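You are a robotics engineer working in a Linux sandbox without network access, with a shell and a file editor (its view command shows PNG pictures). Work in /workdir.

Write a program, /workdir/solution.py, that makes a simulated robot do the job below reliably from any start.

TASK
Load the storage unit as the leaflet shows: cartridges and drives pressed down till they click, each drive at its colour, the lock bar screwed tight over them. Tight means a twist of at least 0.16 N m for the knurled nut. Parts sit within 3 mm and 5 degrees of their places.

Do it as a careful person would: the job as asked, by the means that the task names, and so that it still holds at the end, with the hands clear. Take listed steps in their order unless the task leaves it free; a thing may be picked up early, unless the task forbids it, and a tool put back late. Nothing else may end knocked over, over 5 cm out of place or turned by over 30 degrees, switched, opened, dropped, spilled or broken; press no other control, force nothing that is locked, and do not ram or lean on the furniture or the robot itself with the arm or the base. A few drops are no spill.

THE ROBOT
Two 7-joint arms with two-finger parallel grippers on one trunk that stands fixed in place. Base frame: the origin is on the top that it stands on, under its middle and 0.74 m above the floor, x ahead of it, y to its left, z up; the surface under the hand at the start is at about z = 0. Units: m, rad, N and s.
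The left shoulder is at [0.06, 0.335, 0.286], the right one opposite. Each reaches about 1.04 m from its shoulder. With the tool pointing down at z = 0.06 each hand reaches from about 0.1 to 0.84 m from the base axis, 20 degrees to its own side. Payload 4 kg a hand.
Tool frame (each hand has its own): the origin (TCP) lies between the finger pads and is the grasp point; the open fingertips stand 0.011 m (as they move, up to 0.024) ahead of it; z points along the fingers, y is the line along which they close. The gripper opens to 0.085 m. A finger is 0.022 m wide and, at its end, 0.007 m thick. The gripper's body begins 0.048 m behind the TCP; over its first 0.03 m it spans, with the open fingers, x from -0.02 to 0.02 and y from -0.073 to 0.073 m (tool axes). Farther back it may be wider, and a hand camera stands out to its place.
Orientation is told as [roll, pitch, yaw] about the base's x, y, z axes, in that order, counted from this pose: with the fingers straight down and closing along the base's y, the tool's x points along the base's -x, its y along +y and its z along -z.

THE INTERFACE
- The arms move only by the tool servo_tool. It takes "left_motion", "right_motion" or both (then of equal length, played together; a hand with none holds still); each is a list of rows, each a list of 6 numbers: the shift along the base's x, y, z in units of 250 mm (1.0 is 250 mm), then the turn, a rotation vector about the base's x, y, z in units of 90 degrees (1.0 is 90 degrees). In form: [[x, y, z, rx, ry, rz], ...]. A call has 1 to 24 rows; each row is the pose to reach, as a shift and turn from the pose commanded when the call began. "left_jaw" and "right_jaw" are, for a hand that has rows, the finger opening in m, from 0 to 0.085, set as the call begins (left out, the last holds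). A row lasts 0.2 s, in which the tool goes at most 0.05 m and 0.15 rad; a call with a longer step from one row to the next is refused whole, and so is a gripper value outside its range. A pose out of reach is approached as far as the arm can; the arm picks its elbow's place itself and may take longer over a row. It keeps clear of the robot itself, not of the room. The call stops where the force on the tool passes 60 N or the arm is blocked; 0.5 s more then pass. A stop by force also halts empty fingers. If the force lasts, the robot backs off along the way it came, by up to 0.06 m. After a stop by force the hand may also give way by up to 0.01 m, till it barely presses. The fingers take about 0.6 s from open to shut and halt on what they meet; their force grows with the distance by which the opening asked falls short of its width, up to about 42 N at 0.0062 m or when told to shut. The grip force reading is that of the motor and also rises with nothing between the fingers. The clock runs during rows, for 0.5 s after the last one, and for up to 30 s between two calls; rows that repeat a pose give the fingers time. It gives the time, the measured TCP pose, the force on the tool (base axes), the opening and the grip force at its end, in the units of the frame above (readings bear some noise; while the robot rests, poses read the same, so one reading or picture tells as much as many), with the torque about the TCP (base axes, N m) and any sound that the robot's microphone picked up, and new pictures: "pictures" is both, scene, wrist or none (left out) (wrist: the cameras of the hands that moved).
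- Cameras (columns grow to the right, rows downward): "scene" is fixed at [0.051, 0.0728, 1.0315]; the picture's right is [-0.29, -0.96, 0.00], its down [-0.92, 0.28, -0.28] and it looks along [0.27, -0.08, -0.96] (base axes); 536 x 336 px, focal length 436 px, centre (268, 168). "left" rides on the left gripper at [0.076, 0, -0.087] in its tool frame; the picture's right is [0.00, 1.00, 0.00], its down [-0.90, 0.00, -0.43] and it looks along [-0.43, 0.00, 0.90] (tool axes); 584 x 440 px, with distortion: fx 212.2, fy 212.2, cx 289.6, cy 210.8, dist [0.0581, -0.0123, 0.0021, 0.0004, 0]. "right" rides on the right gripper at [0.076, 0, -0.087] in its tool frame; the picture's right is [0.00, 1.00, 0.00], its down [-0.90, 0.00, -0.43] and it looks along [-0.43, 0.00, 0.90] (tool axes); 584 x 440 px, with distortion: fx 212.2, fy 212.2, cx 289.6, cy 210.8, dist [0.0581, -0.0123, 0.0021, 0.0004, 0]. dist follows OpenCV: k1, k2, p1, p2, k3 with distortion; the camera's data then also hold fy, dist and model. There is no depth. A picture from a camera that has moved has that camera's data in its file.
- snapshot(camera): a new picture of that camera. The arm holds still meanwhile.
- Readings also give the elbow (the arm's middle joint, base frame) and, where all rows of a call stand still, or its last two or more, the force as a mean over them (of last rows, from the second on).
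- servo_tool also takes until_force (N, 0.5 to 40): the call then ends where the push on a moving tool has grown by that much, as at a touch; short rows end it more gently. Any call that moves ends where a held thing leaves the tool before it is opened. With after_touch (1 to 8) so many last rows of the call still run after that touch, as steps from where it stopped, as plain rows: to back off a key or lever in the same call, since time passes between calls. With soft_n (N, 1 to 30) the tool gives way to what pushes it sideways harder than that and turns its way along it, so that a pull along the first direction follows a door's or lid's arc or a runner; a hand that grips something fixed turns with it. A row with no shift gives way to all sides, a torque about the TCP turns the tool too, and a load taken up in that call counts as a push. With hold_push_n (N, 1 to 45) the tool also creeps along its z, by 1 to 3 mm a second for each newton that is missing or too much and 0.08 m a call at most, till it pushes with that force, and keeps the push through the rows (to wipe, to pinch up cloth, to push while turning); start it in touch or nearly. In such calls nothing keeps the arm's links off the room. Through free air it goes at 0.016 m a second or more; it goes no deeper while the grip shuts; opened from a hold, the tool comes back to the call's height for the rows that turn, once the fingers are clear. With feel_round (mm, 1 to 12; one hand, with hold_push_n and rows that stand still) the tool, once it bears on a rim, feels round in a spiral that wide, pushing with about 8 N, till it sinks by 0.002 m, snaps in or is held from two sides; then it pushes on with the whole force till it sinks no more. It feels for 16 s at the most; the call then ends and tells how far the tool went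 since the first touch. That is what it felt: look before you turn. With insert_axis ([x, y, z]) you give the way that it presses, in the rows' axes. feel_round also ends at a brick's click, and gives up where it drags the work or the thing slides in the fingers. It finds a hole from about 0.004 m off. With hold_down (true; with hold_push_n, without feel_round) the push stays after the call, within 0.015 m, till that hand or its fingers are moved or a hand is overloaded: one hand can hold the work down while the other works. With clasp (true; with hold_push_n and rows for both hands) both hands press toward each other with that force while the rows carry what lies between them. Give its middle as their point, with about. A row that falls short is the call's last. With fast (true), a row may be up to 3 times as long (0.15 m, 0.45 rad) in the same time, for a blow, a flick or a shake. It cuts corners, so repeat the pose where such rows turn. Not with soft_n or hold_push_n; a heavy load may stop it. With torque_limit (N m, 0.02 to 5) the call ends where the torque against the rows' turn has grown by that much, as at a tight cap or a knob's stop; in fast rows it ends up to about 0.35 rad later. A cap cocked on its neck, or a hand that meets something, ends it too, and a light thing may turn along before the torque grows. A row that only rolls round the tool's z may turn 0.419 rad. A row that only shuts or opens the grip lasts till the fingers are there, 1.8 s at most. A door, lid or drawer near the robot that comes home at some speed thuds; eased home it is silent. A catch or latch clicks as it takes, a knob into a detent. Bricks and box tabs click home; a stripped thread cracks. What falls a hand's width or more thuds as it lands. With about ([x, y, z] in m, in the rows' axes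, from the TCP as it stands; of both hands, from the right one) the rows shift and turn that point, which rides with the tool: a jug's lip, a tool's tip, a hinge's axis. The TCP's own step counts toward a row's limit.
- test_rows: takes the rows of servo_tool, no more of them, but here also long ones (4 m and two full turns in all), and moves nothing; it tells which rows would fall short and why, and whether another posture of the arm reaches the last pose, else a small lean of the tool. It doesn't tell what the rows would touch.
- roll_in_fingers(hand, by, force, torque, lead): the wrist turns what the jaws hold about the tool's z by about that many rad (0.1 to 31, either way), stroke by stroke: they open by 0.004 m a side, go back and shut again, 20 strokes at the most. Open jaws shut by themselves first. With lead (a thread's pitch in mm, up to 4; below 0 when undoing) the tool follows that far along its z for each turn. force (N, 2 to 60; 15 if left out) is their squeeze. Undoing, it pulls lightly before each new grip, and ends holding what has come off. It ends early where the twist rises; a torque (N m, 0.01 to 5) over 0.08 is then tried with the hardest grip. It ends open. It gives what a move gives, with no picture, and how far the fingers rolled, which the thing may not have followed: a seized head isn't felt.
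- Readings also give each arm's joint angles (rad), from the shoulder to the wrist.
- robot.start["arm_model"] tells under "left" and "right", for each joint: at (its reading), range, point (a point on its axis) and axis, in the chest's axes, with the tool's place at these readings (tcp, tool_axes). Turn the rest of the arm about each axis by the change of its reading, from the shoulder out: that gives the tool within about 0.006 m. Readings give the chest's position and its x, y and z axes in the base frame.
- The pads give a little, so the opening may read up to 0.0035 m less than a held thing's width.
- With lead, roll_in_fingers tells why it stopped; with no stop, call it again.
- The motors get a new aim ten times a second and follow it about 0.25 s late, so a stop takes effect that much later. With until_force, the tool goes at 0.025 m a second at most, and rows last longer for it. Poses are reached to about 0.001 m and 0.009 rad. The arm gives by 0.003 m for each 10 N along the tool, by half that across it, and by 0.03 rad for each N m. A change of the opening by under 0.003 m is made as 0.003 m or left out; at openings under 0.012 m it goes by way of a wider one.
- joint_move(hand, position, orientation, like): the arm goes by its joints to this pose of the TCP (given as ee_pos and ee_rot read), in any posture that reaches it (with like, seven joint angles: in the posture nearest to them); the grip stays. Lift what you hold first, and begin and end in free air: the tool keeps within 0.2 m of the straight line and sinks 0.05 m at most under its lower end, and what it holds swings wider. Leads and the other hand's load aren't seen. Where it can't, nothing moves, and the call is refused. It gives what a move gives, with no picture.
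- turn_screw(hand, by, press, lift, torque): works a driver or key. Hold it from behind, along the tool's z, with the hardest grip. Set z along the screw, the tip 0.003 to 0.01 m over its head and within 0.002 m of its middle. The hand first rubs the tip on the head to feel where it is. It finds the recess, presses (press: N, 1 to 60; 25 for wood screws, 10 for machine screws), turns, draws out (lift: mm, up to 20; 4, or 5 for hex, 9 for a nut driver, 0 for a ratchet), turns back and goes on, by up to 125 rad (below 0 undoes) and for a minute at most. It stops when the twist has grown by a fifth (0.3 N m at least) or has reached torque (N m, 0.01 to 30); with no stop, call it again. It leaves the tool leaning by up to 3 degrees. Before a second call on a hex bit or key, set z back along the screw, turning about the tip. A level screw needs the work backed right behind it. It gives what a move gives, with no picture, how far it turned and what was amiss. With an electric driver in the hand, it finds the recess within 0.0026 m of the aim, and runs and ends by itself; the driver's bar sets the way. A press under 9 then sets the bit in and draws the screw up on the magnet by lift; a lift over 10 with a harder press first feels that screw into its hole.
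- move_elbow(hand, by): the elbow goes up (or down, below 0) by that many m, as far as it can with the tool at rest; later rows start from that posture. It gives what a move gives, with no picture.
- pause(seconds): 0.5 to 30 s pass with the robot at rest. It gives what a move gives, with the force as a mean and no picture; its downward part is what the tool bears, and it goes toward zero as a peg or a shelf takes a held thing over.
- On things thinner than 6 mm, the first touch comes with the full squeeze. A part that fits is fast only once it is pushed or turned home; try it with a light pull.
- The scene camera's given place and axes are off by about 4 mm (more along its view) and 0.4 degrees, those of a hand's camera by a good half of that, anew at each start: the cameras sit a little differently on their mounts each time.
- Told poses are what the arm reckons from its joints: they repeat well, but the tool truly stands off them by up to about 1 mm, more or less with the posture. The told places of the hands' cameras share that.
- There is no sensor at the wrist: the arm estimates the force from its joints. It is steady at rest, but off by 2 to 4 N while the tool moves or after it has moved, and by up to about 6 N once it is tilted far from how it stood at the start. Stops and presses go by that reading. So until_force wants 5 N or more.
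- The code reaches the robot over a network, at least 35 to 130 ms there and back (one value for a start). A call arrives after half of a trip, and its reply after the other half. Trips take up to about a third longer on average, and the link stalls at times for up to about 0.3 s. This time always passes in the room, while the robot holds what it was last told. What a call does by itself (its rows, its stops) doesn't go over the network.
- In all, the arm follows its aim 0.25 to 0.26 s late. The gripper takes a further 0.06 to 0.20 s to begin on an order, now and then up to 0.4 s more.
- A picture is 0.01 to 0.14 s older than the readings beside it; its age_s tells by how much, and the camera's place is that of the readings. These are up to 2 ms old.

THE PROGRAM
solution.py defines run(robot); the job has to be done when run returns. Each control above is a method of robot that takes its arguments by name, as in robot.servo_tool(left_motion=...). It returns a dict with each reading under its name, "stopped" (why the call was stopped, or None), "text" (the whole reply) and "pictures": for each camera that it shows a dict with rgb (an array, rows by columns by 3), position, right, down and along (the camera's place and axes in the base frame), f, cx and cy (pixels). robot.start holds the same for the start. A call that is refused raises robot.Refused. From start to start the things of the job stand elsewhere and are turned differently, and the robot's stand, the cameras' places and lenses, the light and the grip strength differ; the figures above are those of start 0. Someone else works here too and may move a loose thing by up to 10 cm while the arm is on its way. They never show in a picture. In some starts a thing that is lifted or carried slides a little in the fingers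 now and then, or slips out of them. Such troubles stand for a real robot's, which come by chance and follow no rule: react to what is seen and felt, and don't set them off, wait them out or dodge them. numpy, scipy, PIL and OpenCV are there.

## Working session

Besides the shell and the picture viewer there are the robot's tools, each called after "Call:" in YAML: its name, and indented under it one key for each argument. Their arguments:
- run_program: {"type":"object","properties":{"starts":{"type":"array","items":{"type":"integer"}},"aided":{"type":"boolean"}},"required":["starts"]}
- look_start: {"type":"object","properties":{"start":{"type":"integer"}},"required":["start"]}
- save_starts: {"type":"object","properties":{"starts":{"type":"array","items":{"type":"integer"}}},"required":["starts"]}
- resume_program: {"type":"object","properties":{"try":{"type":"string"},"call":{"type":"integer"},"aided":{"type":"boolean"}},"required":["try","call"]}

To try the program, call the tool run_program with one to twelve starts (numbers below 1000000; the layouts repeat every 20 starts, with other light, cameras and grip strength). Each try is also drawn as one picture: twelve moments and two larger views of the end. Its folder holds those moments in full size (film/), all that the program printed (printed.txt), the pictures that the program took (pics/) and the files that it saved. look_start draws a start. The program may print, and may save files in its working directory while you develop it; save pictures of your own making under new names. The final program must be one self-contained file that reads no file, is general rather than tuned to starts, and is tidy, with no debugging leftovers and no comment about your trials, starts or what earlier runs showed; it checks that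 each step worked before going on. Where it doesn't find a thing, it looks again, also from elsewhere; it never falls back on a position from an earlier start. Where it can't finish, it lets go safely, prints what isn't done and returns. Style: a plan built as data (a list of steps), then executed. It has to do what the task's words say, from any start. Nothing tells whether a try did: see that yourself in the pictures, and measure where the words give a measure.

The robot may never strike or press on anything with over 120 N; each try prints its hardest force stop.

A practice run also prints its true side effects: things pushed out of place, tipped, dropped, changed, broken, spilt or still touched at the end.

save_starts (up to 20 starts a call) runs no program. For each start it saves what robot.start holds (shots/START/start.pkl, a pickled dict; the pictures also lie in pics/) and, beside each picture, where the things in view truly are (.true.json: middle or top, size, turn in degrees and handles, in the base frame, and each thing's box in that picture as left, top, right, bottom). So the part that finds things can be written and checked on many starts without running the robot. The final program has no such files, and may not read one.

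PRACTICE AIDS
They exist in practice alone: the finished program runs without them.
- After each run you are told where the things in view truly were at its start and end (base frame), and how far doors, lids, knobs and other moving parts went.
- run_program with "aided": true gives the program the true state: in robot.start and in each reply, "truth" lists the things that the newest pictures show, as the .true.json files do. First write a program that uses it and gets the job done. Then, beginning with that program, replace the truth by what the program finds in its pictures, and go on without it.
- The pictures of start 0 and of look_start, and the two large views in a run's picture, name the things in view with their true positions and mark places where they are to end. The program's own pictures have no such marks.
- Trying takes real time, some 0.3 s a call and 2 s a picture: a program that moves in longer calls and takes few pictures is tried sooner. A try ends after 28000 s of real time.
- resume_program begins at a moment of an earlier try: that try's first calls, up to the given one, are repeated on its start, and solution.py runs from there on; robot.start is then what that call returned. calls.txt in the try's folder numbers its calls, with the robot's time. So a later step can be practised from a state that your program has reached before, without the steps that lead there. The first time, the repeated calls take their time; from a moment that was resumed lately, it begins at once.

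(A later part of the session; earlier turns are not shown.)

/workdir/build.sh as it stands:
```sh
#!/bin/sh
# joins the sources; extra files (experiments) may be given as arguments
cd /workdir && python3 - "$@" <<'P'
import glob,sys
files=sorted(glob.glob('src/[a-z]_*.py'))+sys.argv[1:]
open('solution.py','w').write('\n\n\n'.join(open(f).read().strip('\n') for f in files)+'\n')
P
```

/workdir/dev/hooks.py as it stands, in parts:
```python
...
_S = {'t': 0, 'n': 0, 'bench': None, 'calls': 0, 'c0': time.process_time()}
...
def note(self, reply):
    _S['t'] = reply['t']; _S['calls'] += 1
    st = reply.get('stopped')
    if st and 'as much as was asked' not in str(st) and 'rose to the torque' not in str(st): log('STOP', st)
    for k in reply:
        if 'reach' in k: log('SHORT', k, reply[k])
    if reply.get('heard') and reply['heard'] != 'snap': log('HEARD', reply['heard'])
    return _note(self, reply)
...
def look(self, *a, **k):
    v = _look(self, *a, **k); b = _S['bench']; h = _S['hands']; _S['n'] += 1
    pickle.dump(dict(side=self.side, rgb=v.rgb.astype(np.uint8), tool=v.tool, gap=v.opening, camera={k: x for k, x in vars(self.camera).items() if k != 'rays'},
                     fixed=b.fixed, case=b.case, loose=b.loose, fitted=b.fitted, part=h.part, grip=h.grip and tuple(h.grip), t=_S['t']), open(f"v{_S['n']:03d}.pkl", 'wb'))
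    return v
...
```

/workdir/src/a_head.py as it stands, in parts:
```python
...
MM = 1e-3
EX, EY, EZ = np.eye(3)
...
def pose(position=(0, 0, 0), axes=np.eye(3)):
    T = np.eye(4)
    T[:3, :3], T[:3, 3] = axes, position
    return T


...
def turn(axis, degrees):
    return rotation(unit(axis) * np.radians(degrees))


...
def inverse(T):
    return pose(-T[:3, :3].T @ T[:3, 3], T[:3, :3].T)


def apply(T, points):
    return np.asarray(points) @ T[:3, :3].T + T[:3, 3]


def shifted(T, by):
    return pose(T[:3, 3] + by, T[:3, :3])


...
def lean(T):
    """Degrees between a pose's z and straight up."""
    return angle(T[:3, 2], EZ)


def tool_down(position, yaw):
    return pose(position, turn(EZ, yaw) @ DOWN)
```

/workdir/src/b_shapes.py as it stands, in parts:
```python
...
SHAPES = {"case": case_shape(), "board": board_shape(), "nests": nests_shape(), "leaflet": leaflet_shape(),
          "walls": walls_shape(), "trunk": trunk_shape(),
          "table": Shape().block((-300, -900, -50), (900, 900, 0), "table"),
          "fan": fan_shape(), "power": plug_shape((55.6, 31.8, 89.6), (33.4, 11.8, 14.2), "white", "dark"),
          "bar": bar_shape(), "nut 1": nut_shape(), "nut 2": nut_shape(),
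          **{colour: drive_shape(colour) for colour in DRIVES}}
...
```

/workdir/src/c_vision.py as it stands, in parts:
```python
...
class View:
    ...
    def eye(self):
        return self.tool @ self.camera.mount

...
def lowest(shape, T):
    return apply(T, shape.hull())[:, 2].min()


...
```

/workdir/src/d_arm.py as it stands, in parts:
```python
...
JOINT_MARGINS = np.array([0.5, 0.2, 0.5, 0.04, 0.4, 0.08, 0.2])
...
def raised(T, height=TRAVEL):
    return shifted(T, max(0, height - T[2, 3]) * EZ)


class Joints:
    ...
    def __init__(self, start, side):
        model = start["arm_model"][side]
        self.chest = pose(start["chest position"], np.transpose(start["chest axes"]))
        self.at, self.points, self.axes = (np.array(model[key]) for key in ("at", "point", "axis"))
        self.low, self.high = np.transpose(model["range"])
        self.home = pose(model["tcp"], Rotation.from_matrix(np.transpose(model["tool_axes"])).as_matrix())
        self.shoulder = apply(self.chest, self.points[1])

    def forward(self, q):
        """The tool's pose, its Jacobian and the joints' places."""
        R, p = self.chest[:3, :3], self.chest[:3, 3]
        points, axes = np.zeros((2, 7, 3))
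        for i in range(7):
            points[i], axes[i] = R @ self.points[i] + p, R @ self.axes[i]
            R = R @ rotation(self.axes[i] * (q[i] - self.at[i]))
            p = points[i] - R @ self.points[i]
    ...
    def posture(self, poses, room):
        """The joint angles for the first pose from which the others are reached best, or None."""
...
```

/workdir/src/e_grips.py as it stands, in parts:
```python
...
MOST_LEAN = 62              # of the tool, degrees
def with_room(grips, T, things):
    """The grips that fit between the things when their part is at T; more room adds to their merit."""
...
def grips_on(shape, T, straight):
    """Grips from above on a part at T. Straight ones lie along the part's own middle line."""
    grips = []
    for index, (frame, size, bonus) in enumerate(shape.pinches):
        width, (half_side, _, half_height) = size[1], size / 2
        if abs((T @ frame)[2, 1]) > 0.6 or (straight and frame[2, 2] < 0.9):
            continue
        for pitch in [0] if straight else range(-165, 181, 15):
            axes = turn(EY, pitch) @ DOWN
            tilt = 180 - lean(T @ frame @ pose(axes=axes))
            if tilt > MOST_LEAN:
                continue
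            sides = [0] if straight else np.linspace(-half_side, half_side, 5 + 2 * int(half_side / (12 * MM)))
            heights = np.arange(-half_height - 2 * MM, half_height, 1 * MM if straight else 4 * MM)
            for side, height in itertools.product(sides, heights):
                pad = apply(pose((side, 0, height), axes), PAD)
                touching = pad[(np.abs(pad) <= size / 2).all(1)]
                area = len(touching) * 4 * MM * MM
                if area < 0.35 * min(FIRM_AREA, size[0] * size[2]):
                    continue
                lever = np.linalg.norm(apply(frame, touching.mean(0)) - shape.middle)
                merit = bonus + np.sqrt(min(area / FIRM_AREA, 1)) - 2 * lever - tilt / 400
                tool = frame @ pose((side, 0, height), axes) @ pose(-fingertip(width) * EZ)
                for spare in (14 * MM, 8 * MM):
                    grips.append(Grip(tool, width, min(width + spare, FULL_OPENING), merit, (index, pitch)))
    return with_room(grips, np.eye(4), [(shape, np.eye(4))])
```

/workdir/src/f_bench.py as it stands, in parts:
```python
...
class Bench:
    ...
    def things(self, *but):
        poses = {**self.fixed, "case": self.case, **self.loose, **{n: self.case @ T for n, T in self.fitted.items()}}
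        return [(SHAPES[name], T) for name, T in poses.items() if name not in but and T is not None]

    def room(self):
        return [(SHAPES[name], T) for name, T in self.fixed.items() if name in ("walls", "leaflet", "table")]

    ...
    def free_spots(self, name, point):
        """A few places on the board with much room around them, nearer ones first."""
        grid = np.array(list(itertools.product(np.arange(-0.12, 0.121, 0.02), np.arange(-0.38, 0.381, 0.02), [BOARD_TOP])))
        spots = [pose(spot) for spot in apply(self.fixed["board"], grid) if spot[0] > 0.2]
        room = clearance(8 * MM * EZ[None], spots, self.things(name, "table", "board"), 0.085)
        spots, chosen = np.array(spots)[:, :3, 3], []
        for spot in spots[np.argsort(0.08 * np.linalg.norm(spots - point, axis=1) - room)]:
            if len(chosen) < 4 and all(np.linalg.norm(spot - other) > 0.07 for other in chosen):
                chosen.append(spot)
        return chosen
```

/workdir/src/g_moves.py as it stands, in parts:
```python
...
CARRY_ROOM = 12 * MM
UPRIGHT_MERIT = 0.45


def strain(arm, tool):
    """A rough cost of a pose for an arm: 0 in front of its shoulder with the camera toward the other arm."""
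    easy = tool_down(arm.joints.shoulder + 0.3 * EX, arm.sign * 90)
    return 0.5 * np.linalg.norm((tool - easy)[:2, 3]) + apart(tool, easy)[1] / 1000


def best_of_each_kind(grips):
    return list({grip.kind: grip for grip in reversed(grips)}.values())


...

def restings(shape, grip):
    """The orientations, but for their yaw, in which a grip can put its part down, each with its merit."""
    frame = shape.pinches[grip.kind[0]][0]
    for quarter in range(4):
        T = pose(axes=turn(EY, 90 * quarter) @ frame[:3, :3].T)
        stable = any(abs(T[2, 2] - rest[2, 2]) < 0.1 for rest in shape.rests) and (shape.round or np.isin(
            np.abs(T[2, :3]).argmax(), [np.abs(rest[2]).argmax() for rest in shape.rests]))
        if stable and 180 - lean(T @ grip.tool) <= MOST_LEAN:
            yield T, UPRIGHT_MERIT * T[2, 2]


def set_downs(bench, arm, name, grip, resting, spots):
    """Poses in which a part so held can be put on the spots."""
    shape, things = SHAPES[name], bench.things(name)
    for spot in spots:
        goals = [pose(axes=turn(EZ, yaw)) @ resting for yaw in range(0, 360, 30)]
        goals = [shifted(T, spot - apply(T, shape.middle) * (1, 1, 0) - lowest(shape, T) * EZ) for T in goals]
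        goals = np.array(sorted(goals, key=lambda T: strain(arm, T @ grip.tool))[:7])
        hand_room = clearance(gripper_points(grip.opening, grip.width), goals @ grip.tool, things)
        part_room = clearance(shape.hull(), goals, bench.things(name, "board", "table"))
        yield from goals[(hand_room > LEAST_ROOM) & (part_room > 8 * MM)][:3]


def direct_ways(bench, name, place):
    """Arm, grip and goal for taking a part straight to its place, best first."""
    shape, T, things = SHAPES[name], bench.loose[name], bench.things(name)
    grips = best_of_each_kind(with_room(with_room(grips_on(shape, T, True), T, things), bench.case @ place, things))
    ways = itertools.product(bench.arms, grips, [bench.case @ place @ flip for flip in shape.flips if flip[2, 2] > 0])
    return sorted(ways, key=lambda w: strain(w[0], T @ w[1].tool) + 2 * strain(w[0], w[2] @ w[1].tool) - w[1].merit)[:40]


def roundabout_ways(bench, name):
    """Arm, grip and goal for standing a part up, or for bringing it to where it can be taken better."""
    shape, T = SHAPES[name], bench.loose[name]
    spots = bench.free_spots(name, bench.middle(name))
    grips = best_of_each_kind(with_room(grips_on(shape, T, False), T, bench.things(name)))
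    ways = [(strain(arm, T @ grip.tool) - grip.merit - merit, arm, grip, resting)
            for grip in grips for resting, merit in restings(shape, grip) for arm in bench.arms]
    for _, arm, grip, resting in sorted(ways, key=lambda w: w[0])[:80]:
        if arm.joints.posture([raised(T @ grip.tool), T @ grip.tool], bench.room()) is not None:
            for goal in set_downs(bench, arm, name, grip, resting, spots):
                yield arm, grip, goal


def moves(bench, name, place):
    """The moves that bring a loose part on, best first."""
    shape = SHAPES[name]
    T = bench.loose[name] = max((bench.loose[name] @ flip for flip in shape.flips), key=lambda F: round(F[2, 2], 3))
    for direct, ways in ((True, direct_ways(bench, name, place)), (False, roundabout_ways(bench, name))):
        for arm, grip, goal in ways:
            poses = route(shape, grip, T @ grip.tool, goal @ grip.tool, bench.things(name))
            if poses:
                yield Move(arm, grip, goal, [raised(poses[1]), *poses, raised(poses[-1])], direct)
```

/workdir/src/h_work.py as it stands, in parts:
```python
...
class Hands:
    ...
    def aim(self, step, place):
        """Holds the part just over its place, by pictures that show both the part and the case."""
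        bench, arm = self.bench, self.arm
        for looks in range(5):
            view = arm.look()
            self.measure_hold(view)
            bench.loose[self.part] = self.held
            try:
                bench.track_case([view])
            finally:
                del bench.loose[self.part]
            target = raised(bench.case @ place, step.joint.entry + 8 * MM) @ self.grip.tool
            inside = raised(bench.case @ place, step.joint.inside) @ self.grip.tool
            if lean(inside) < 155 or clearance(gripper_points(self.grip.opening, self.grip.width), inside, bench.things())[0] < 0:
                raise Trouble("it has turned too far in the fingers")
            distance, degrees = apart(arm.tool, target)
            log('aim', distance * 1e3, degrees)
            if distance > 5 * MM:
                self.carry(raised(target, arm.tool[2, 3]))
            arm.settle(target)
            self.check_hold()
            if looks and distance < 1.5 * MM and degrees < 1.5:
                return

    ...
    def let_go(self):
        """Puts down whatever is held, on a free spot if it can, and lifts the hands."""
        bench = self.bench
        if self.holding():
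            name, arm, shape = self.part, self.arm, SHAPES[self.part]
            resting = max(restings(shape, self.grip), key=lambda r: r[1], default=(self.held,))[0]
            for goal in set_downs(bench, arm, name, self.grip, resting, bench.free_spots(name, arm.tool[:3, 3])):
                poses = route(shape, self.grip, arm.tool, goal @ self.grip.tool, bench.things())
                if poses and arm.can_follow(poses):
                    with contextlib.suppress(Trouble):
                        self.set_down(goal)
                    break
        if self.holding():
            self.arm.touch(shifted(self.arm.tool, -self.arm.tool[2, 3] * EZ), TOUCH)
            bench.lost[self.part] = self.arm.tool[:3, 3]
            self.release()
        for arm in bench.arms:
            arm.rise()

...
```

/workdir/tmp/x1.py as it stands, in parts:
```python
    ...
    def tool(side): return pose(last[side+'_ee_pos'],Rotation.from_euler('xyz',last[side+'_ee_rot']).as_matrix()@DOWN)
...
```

```bash
cd /workdir && python3 - <<'E'
p='src/g_moves.py'; s=open(p).read()
a=s.index('def restings('); b=s.index('def set_downs(')
s=s[:a]+'''def restings(shape, grips):
    """The ways to put a part down on the table with these grips: merit, grip and pose, but for its yaw."""
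    for index, group in itertools.groupby(sorted(grips, key=lambda g: g.kind), key=lambda g: g.kind[0]):
        group = list(group)
        for quarter in range(4):
            T = pose(axes=turn(EY, 90 * quarter) @ shape.pinches[index][0][:3, :3].T)
            T = shifted(T, -lowest(shape, T) * EZ)
            if shape.round or any(abs(T[2, :3] @ rest[2]) > 0.9 for rest in shape.rests):
                steep = [grip for grip in group if 180 - lean(T @ grip.tool) <= MOST_LEAN]
                for grip in best_of_each_kind(with_room(steep, T, [(SHAPES["table"], np.eye(4))])):
                    yield grip.merit + UPRIGHT_MERIT * T[2, 2], grip, T


'''+s[b:]
s=s.replace("spot - apply(T, shape.middle) * (1, 1, 0) - lowest(shape, T) * EZ)","spot - apply(T, shape.middle) * (1, 1, 0))")
s=s.replace('''    ways = itertools.product(bench.arms, grips,''','''    arms = [arm for arm in bench.arms if arm.sign * T[1, 3] > -CROSSING]
    ways = itertools.product(arms, grips,''')
s=s.replace('''    grips = best_of_each_kind(with_room(grips_on(shape, T, False), T, bench.things(name)))
    ways = [(strain(arm, T @ grip.tool) - grip.merit - merit, arm, grip, resting)
            for grip in grips for resting, merit in restings(shape, grip) for arm in bench.arms]
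''','''    grips = with_room(grips_on(shape, T, False), T, bench.things(name))
    ways = [(strain(arm, T @ grip.tool) - merit, arm, grip, resting)
            for merit, grip, resting in restings(shape, grips) for arm in bench.arms]
''')
s=s.replace('''UPRIGHT_MERIT = 0.45
''','''UPRIGHT_MERIT = 0.45
CROSSING = 0.18             # how far a hand readily goes over to the other side
''')
open(p,'w').write(s)
p='src/h_work.py'; s=open(p).read()
s=s.replace('''max(restings(shape, self.grip), key=lambda r: r[1], default=(self.held,))[0]''','''max(restings(shape, [self.grip]), key=lambda r: r[0], default=(0, 0, np.eye(4)))[2]''')
open(p,'w').write(s)
E
(python3 tmp/t13.py 20,21,22,23,25,26 > tmp/o1.txt & python3 tmp/t13.py 28,32,33,34,35,36 > tmp/o2.txt; wait); cat tmp/o1.txt tmp/o2.txt | grep -v "green\|red\|blue\|yellow" | sed 's/| r n1 ([01], 0) m2.24 tilt0.0//' | cut -c1-230; grep -c NONE tmp/o1.txt tmp/o2.txt
```

```text
20 power | r n1 (1, -45) m2.19 tilt45/45 yaw-83/-90 h0.09 2.3s to [ 100. -380.] lean0  yaw-90/-90 h0.24 0.5s
20 fan | r n1 (5, -60) m1.44 tilt30/60 yaw-105/-90 h0.15 1.7s to [ 100. -380.] lean0  yaw-90/-90 h0.26 0.5s
20 bar | l n14 (0, 0) m1.69 tilt0/0 yaw90/90 h0.09 1.3s to [-120. -100.] lean0 | r n1 (1, 0) m1.76 tilt0/0 yaw-90/-90 h0.19 0.1s
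20 nut 1 | l n1 (12, 0) m1.69 tilt0/0 yaw90/90 h0.20 0.4s
20 nut 2 | r n1 (13, 0) m1.69 tilt0/0 yaw-90/-90 h0.20 0.3s
21 power | r n1 (1, -60) m2.28 tilt30/60 yaw-109/-90 h0.11 1.5s to [ 100. -380.] lean0  yaw-90/-90 h0.24 0.4s
21 fan | r n1 (1, -60) m1.80 tilt30/60 yaw-112/-90 h0.13 1.6s to [ 100. -380.] lean0  yaw-90/-90 h0.26 0.4s
21 bar | l n14 (0, 0) m1.69 tilt0/0 yaw90/90 h0.09 1.5s to [-120. -100.] lean0 | r n1 (1, 0) m1.76 tilt0/0 yaw-90/-90 h0.19 0.1s
21 nut 1 | l n45 (12, -15) m1.49 tilt15/15 yaw90/120 h0.07 4.1s to [-120.  300.] lean0 | l n45 (12, -15) m1.49 tilt15/15 yaw120/120 h0.07 3.9s to [-120.  300.] lean0 | l n45 (12, -15) m1.49 tilt15/15 yaw120/120 h0.07 4.0s to [-120
21 nut 2 | r n1 (13, 0) m1.69 tilt0/0 yaw-90/-90 h0.20 0.3s
22 power | r n1 (1, -45) m2.19 tilt45/45 yaw-108/-90 h0.07 1.5s to [ 100. -380.] lean0  yaw-90/-90 h0.24 0.4s
22 fan | r n1 (0, 90) m2.38 tilt0/0 yaw-144/-90 h0.12 1.6s to [ 120. -432.] lean90 | r n1 (0, 60) m2.27 tilt30/60 yaw-90/-90 h0.09 1.6s to [ 120. -380.] lean0  yaw-90/-90 h0.26 0.4s
22 bar | l n14 (0, 0) m1.69 tilt0/0 yaw90/90 h0.13 1.3s to [-120.  160.] lean0 | l n1 (0, 0) m1.79 tilt0/0 yaw90/90 h0.19 0.1s
22 nut 1 | r n1 (13, 0) m1.69 tilt0/0 yaw-90/-90 h0.20 0.3s
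22 nut 2 | r n1 (13, 0) m1.69 tilt0/0 yaw-90/-90 h0.20 0.3s
23 power  yaw-156/-90 h0.24 0.4s
23 fan | l n1 (0, 0) m2.24 tilt0/0 yaw88/90 h0.26 0.4s
23 bar | r n1 (1, 0) m1.84 tilt0/0 yaw-90/-90 h0.19 0.1s
23 nut 1 | l n1 (23, 0) m1.63 tilt0/0 yaw-15/75 h0.20 0.2s
23 nut 2 | l n47 (1, -15) m1.49 tilt15/15 yaw180/90 h0.07 4.6s to [120. 380.] lean0 | l n1 (1, 0) m1.64 tilt0/0 yaw90/90 h0.20 0.3s
25 power | r n1 (1, -60) m2.29 tilt30/60 yaw100/-90 h0.11 1.6s to [ 100. -380.] lean0  yaw-90/-90 h0.24 0.4s
25 fan | r n1 (5, -45) m1.36 tilt45/45 yaw-106/-90 h0.15 1.7s to [ 100. -380.] lean0  yaw-90/-90 h0.26 0.4s
25 bar | l n14 (0, 0) m1.69 tilt0/0 yaw90/150 h0.09 1.5s to [-100. -120.] lean0 | l n14 (0, 0) m1.53 tilt0/0 yaw150/150 h0.08 1.6s to [-100. -120.] lean0 | l n14 (0, 0) m1.53 tilt0/0 yaw150/150 h0.08 1.7s to [-100. -120.] lean0 | 
25 nut 1 | l n1 (12, 0) m1.59 tilt0/0 yaw90/90 h0.20 0.3s
25 nut 2 | l n50 (12, 0) m1.64 tilt0/0 yaw90/30 h0.09 4.5s to [-100.  -60.] lean0 | l n36 (12, 0) m1.63 tilt0/0 yaw30/90 h0.20 1.5s
26 power | r n1 (0, 60) m2.30 tilt30/60 yaw-175/-90 h0.10 1.6s to [  60. -380.] lean0  yaw-90/-90 h0.24 0.5s
26 fan | r n1 (0, 90) m2.33 tilt0/0 yaw-43/-90 h0.14 1.7s to [ 100. -432.] lean90 | r n1 (0, 60) m2.27 tilt30/60 yaw-90/-90 h0.09 1.7s to [ 100. -380.] lean0  yaw-90/-90 h0.26 0.5s
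26 bar NONE(4) 0.8s
26 nut 1 | r n1 (13, 0) m1.57 tilt0/0 yaw-90/-90 h0.20 0.2s
26 nut 2 | r n1 (13, 0) m1.61 tilt0/0 yaw-90/-90 h0.20 0.2s
28 power | r n1 (1, -60) m2.27 tilt30/60 yaw-145/-90 h0.12 1.8s to [ 100. -380.] lean0  yaw-90/-90 h0.24 0.4s
28 fan | r n1 (1, -90) m2.28 tilt0/0 yaw-130/-90 h0.14 1.7s to [ 100. -328.] lean90 | r n3 (1, -60) m2.26 tilt30/60 yaw-90/180 h0.10 1.8s to [ -60. -380.] lean0  yaw180/-90 h0.26 0.5s
28 bar NONE(4) 0.9s
28 nut 1 | l n44 (12, -15) m1.49 tilt15/15 yaw90/90 h0.07 4.8s to [120. 380.] lean0 | l n1 (12, 0) m1.69 tilt0/0 yaw90/90 h0.20 0.3s
28 nut 2 | r n1 (13, 0) m1.69 tilt0/0 yaw-90/-90 h0.20 0.3s
32 power | r n1 (0, 60) m2.23 tilt30/60 yaw-174/-90 h0.07 1.6s to [  20. -380.] lean0  yaw-90/-90 h0.24 0.4s
32 fan | r n1 (0, 60) m2.19 tilt30/60 yaw-80/-90 h0.06 1.7s to [ 120. -380.] lean0  yaw-90/-90 h0.26 0.4s
32 bar | l n14 (0, 0) m1.69 tilt0/0 yaw90/150 h0.09 1.5s to [-100. -120.] lean0 | r n1 (1, 0) m1.70 tilt0/0 yaw-30/-90 h0.19 0.1s
32 nut 1 | l n1 (12, 0) m1.69 tilt0/0 yaw90/90 h0.20 0.3s
32 nut 2 | l n1 (22, -30) m1.30 tilt30/30 yaw165/90 h0.07 2.2s to [120. 380.] lean0 | l n1 (1, 0) m1.64 tilt0/0 yaw105/90 h0.20 0.3s
33 power  yaw-89/-90 h0.24 0.3s
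33 fan | l n24 (4, 60) m1.44 tilt30/60 yaw-106/90 h0.15 3.4s to [ 100. -380.] lean0  yaw-90/-90 h0.26 0.4s
33 bar | l n14 (0, 0) m1.69 tilt0/0 yaw90/90 h0.09 1.3s to [-120. -100.] lean0 | r n1 (1, 0) m1.77 tilt0/0 yaw-90/-90 h0.19 0.1s
33 nut 1 | l n1 (12, 0) m1.69 tilt0/0 yaw90/90 h0.20 0.3s
33 nut 2 | r n1 (13, 0) m1.69 tilt0/0 yaw-90/-90 h0.20 0.3s
34 power | r n1 (1, -45) m2.19 tilt45/45 yaw-73/-90 h0.09 1.5s to [ 100. -380.] lean0  yaw-90/-90 h0.24 0.4s
34 fan  yaw-92/-90 h0.26 0.3s
34 bar NONE(4) 0.8s
34 nut 1 | r n1 (13, 0) m1.69 tilt0/0 yaw-90/-90 h0.20 0.4s
34 nut 2 | r n1 (1, 0) m1.64 tilt0/0 yaw180/-90 h0.20 0.2s
35 power | r n13 (0, 60) m2.20 tilt30/60 yaw176/-90 h0.12 2.2s to [  40. -380.] lean0  yaw-90/-90 h0.24 0.4s
35 fan  yaw-37/-90 h0.26 0.5s
35 bar NONE(4) 0.8s
35 nut 1 | r n1 (13, 0) m1.62 tilt0/0 yaw-90/-90 h0.20 0.3s
35 nut 2 | l n47 (12, 0) m1.64 tilt0/0 yaw90/90 h0.09 4.1s to [-120. -100.] lean0 | r n41 (13, -15) m1.45 tilt15/15 yaw-90/-90 h0.07 3.9s to [-120. -100.] lean0 | r n41 (13, -15) m1.45 tilt15/15 yaw-90/-90 h0.07 4.0s to [-120. -10
36 power  yaw-90/-90 h0.24 0.4s
36 fan | r n1 (1, -90) m2.31 tilt0/0 yaw-127/-90 h0.12 1.6s to [ 100. -328.] lean90 | r n3 (1, -60) m2.26 tilt30/60 yaw-90/180 h0.10 2.3s to [ -60. -380.] lean0  yaw180/-90 h0.26 0.6s
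36 bar | l n14 (0, 0) m1.69 tilt0/0 yaw90/150 h0.09 1.4s to [-100. -120.] lean0 | l n14 (0, 0) m1.53 tilt0/0 yaw150/150 h0.08 1.5s to [-100. -120.] lean0 | l n14 (0, 0) m1.53 tilt0/0 yaw150/150 h0.08 1.5s to [-100. -120.] lean0 | 
36 nut 1 | r n1 (13, 0) m1.69 tilt0/0 yaw-90/-90 h0.20 0.3s
36 nut 2 | r n1 (13, 0) m1.69 tilt0/0 yaw-90/-90 h0.20 0.3s
tmp/o1.txt:1
tmp/o2.txt:3
```

```bash
cd /workdir && python3 - <<'E'
p='src/g_moves.py'; s=open(p).read()
a=s.index('def direct_ways('); b=s.index('def roundabout_ways(')
s=s[:a]+'''def direct_ways(bench, name, place, straight):
    """Arm, grip and goal for taking a part to its place in one go, best first."""
    shape, T, things, goal = SHAPES[name], bench.loose[name], bench.things(name), bench.case @ place
    grips = [grip for grip in grips_on(shape, T, straight) if -0.01 < grip.tool[2, 0] < 0.75 and grip.tool[2, 2] < 0]
    grips = best_of_each_kind(with_room(with_room(grips, T, things), goal, things))
    ways = [(strain(arm, T @ grip.tool) + 2 * strain(arm, goal @ flip @ grip.tool) - grip.merit, arm, grip, goal @ flip)
            for arm in bench.arms for grip in grips for flip in shape.flips if flip[2, 2] > 0]
    return [way[1:] for way in sorted(ways, key=lambda w: w[0])[:40] if way[0] < np.inf]


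'''+s[b:]
s=s.replace('''    for _, arm, grip, resting in sorted(ways, key=lambda w: w[0])[:80]:
        if arm.joints.posture([raised(T @ grip.tool), T @ grip.tool], bench.room()) is not None:
''','''    for cost, arm, grip, resting in sorted(ways, key=lambda w: w[0])[:80]:
        if cost < np.inf and arm.joints.posture([raised(T @ grip.tool), T @ grip.tool], bench.room()) is not None:
''')
s=s.replace('''    for direct, ways in ((True, direct_ways(bench, name, place)), (False, roundabout_ways(bench, name))):
        for arm, grip, goal in ways:
''','''    for manner in ("straight", "aslant", "roundabout"):
        direct = manner != "roundabout"
        for arm, grip, goal in direct_ways(bench, name, place, manner == "straight") if direct else roundabout_ways(bench, name):
''')
s=s.replace('''    easy = tool_down(''','''    if arm.sign * tool[1, 3] < -CROSSING or not (arm.joints.spans(tool) and arm.joints.spans(raised(tool))):
        return np.inf
    easy = tool_down(''')
s=s.replace('CROSSING = 0.18             # how far a hand readily goes over to the other side','CROSSING = 0.2              # how far a hand may go over to the other side')
s=s.replace('''        goals = np.array(sorted(goals, key=lambda T: strain(arm, T @ grip.tool))[:7])
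''','''        strains = np.array([strain(arm, T @ grip.tool) for T in goals])
        goals = np.array(goals)[np.argsort(strains)[:min(7, np.isfinite(strains).sum())]]
''')
open(p,'w').write(s)
p='src/d_arm.py'; s=open(p).read()
s=s.replace('''        self.shoulder = apply(self.chest, self.points[1])
''','''        self.shoulder = apply(self.chest, self.points[1])
        self.wrist = apply(inverse(self.home), self.points[5])
        bends = (self.high[3] - JOINT_MARGINS[3], self.low[3] + 0.3)
        self.span = [np.linalg.norm(self.forward(np.eye(7)[3] * bend)[2][5] - self.shoulder) for bend in bends]

    def spans(self, tool):
        """Tells whether the wrist is neither too near to the shoulder nor too far from it."""
        return self.span[0] < np.linalg.norm(apply(tool, self.wrist) - self.shoulder) < self.span[1]
''')
open(p,'w').write(s)
p='src/e_grips.py'; s=open(p).read()
s=s.replace('''            if tilt > MOST_LEAN:
''','''            if tilt > MOST_LEAN or (T @ frame)[2, :3] @ axes[:, 0] < -0.3 and not straight:
''')
s=s.replace("1 * MM if straight else 4 * MM)","1 * MM if straight else min(4 * MM, half_height / 3))")
s=s.replace("if area < 0.35 * min(","if area < 0.3 * min(")
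open(p,'w').write(s)
p='src/f_bench.py'; s=open(p).read()
s=s.replace('''        spots = [pose(spot) for spot in apply(self.fixed["board"], grid) if spot[0] > 0.2]
''','''        spots = [pose(spot) for spot in apply(self.fixed["board"], grid)
                 if spot[0] > 0.2 and all(np.linalg.norm((spot - arm.joints.shoulder)[:2]) > 0.29 for arm in self.arms)]
''')
open(p,'w').write(s)
p='src/h_work.py'; s=open(p).read()
s=s.replace("lean(inside) < 155","lean(inside) < 180 - MOST_LEAN")
open(p,'w').write(s)
E
(python3 tmp/t13.py 20,21,22,23,25,26 > tmp/o1.txt & python3 tmp/t13.py 28,32,33,34,35,36 > tmp/o2.txt; wait); cat tmp/o1.txt tmp/o2.txt | grep -v "green\|red\|blue\|yellow\|power" | sed 's/| r n1 ([01], 0) m2.24 tilt0.0//' | cut -c1-230; grep -c NONE tmp/o1.txt tmp/o2.txt
```

```text
20 fan | r n1 (5, -60) m1.54 tilt30/60 yaw-105/-90 h0.15 1.4s to [ 100. -380.] lean0  yaw-90/-90 h0.26 0.5s
20 bar | r n1 (1, 45) m1.66 tilt45/45 yaw-90/-90 h0.20 0.9s
20 nut 1 | l n1 (12, 0) m1.69 tilt0/0 yaw90/90 h0.20 0.4s
20 nut 2 | r n1 (13, 0) m1.69 tilt0/0 yaw-90/-90 h0.20 0.3s
21 fan | r n1 (1, -60) m1.80 tilt30/60 yaw-112/-90 h0.13 1.3s to [ 100. -380.] lean0  yaw-90/-90 h0.26 0.5s
21 bar | r n1 (1, 45) m1.66 tilt45/45 yaw-90/-90 h0.20 0.9s
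21 nut 1 | l n2 (2, 15) m1.50 tilt15/15 yaw15/105 h0.20 2.9s
21 nut 2 | r n1 (13, 0) m1.69 tilt0/0 yaw-90/-90 h0.20 0.3s
22 fan | r n1 (0, 90) m2.38 tilt0/0 yaw-144/-90 h0.12 1.3s to [ 120. -432.] lean90 | r n1 (1, -60) m2.26 tilt30/60 yaw90/-90 h0.14 1.5s to [ 120. -380.] lean0  yaw-90/-90 h0.26 0.5s
22 bar | r n1 (1, 45) m1.66 tilt45/45 yaw-90/-90 h0.20 0.9s
22 nut 1 | r n1 (13, 0) m1.69 tilt0/0 yaw-90/-90 h0.20 0.3s
22 nut 2 | r n1 (13, 0) m1.69 tilt0/0 yaw-90/-90 h0.20 0.3s
23 fan | l n1 (0, 0) m2.24 tilt0/0 yaw88/90 h0.26 0.4s
23 bar | r n1 (1, 0) m1.84 tilt0/0 yaw-90/-90 h0.19 0.1s
23 nut 1 | l n1 (23, 0) m1.63 tilt0/0 yaw-15/75 h0.20 0.2s
23 nut 2 | l n7 (6, 15) m1.41 tilt15/15 yaw45/90 h0.20 2.7s
25 fan | r n1 (5, -60) m1.52 tilt30/60 yaw-106/-90 h0.15 1.4s to [ 100. -380.] lean0  yaw-90/-90 h0.26 0.5s
25 bar | r n1 (1, 45) m1.66 tilt45/45 yaw-90/-90 h0.20 0.8s
25 nut 1 | l n1 (12, 0) m1.59 tilt0/0 yaw90/90 h0.20 0.3s
25 nut 2 | l n1 (12, 0) m1.69 tilt0/0 yaw90/90 h0.20 0.3s
26 fan | r n1 (0, 90) m2.33 tilt0/0 yaw-43/-90 h0.14 1.4s to [ 100. -432.] lean90 | r n1 (1, -60) m2.26 tilt30/60 yaw90/30 h0.10 1.3s to [ 100. -380.] lean0  yaw-150/-90 h0.26 0.5s
26 bar | r n1 (1, 45) m1.66 tilt45/45 yaw-90/-90 h0.20 0.9s
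26 nut 1 | r n1 (13, 0) m1.57 tilt0/0 yaw-90/-90 h0.20 0.2s
26 nut 2 | r n1 (13, 0) m1.61 tilt0/0 yaw-90/-90 h0.20 0.3s
28 fan | r n1 (1, -90) m2.28 tilt0/0 yaw-130/-90 h0.14 1.4s to [ 100. -328.] lean90 | r n6 (1, -60) m2.26 tilt30/60 yaw-90/-90 h0.10 1.6s to [ 120. -300.] lean0  yaw-90/-90 h0.26 0.4s
28 bar | r n1 (1, 45) m1.66 tilt45/45 yaw-90/-90 h0.20 0.9s
28 nut 1 | r n2 (13, 30) m1.47 tilt30/30 yaw-90/-90 h0.20 2.8s
28 nut 2 | r n1 (13, 0) m1.69 tilt0/0 yaw-90/-90 h0.20 0.3s
32 fan | r n1 (0, 90) m2.29 tilt0/0 yaw-80/-90 h0.06 1.3s to [ 120. -432.] lean90 | r n1 (1, -60) m2.26 tilt30/60 yaw90/-90 h0.14 1.4s to [ 120. -380.] lean0  yaw-90/-90 h0.26 0.5s
32 bar | l n1 (0, 0) m1.84 tilt0/0 yaw90/90 h0.19 0.0s
32 nut 1 | l n1 (12, 0) m1.69 tilt0/0 yaw90/90 h0.20 0.4s
32 nut 2 | l n1 (0, 45) m1.35 tilt45/45 yaw0/90 h0.20 2.0s
33 fan | l n1 (5, -60) m1.54 tilt30/60 yaw74/30 h0.21 1.3s to [120. -80.] lean0 | l n1 (1, 0) m2.24 tilt0/0 yaw30/90 h0.26 0.4s
33 bar | r n1 (1, 45) m1.66 tilt45/45 yaw-90/-90 h0.20 0.8s
33 nut 1 | l n1 (12, 0) m1.69 tilt0/0 yaw90/90 h0.20 0.3s
33 nut 2 | r n1 (13, 0) m1.69 tilt0/0 yaw-90/-90 h0.20 0.3s
34 fan  yaw-92/-90 h0.26 0.3s
34 bar | r n1 (1, 45) m1.66 tilt45/45 yaw-90/-90 h0.20 0.8s
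34 nut 1 | r n1 (13, 0) m1.69 tilt0/0 yaw-90/-90 h0.20 0.4s
34 nut 2 | r n1 (1, 0) m1.64 tilt0/0 yaw180/-90 h0.20 0.3s
35 fan  yaw-37/-90 h0.26 0.4s
35 bar | r n1 (1, 45) m1.66 tilt45/45 yaw-90/-90 h0.20 0.8s
35 nut 1 | r n1 (13, 0) m1.62 tilt0/0 yaw-90/-90 h0.20 0.3s
35 nut 2 | r n2 (23, 15) m1.50 tilt15/15 yaw-15/-105 h0.20 2.5s
36 fan | r n1 (1, -90) m2.31 tilt0/0 yaw-127/-90 h0.12 1.3s to [ 100. -328.] lean90 | r n6 (1, -60) m2.26 tilt30/60 yaw-90/-90 h0.10 1.6s to [ 120. -300.] lean0  yaw-90/-90 h0.26 0.4s
36 bar | r n1 (1, 45) m1.66 tilt45/45 yaw-90/-90 h0.20 0.9s
36 nut 1 | r n1 (13, 0) m1.69 tilt0/0 yaw-90/-90 h0.20 0.3s
36 nut 2 | r n1 (13, 0) m1.69 tilt0/0 yaw-90/-90 h0.20 0.3s
tmp/o1.txt:0
tmp/o2.txt:0
```

```bash
cd /workdir && python3 - <<'E'
p='dev/hooks.py'; s=open(p).read()
s=s.replace("    st = reply.get('stopped')\n","    st = reply.get('stopped'); _S['truth'] = reply.get('truth')\n").replace("t=_S['t'])","t=_S['t'], truth=_S['truth'])")
open(p,'w').write(s)
E
./build.sh dev/hooks.py && python3 -c "import ast;ast.parse(open('solution.py').read())" && wc -l solution.py
```

```text
1685 solution.py
```

Call:
run_program:
  starts: [23]
  aided: true

```text
start 23: the program ran to its end; ended at 1093 s after 463 calls; force stops 0; side effects: none; picture: runs/010_start23/film.png
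truly, at the start (base frame, m): lock bar middle [0.28, -0.2, 0.02], turned -90.0 degrees; green drive caddy middle [0.355, 0.236, 0.064], turned -90.0 degrees; red drive caddy middle [0.355, 0.34, 0.064], turned -90.0 degrees; blue drive caddy middle [0.355, 0.184, 0.064], turned -90.0 degrees; yellow drive caddy middle [0.355, 0.288, 0.064], turned -90.0 degrees; fan cartridge middle [0.39, -0.16, 0.058], turned -90.0 degrees; power cartridge middle [0.334, -0.271, 0.058], turned 24.0 degrees; knurled nut middle [0.287, 0.169, 0.013], turned 155.0 degrees; knurled nut middle [0.284, 0.328, 0.013], turned -171.0 degrees; storage case middle [0.355, 0.02, 0.078], turned -90.0 degrees; beige job board middle [0.355, 0.02, 0.008], turned -90.0 degrees; storage unit leaflet middle [0.63, 0.02, 0.133], turned -90.0 degrees
truly, at the end (base frame, m): lock bar middle [0.355, 0.02, 0.138], turned -90.0 degrees; green drive caddy middle [0.355, 0.056, 0.074], turned -90.0 degrees; red drive caddy middle [0.355, 0.032, 0.074], turned -90.0 degrees; blue drive caddy middle [0.355, 0.008, 0.074], turned -90.0 degrees; yellow drive caddy middle [0.355, -0.016, 0.074], turned -90.0 degrees; fan cartridge middle [0.355, 0.112, 0.068], turned -90.0 degrees; power cartridge middle [0.355, -0.072, 0.068], turned 90.0 degrees; knurled nut middle [0.355, 0.08, 0.15], turned 30.0 degrees; knurled nut middle [0.355, -0.04, 0.15], turned 82.0 degrees
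1093s Done: every part is in its place, latched and screwed tight.
```

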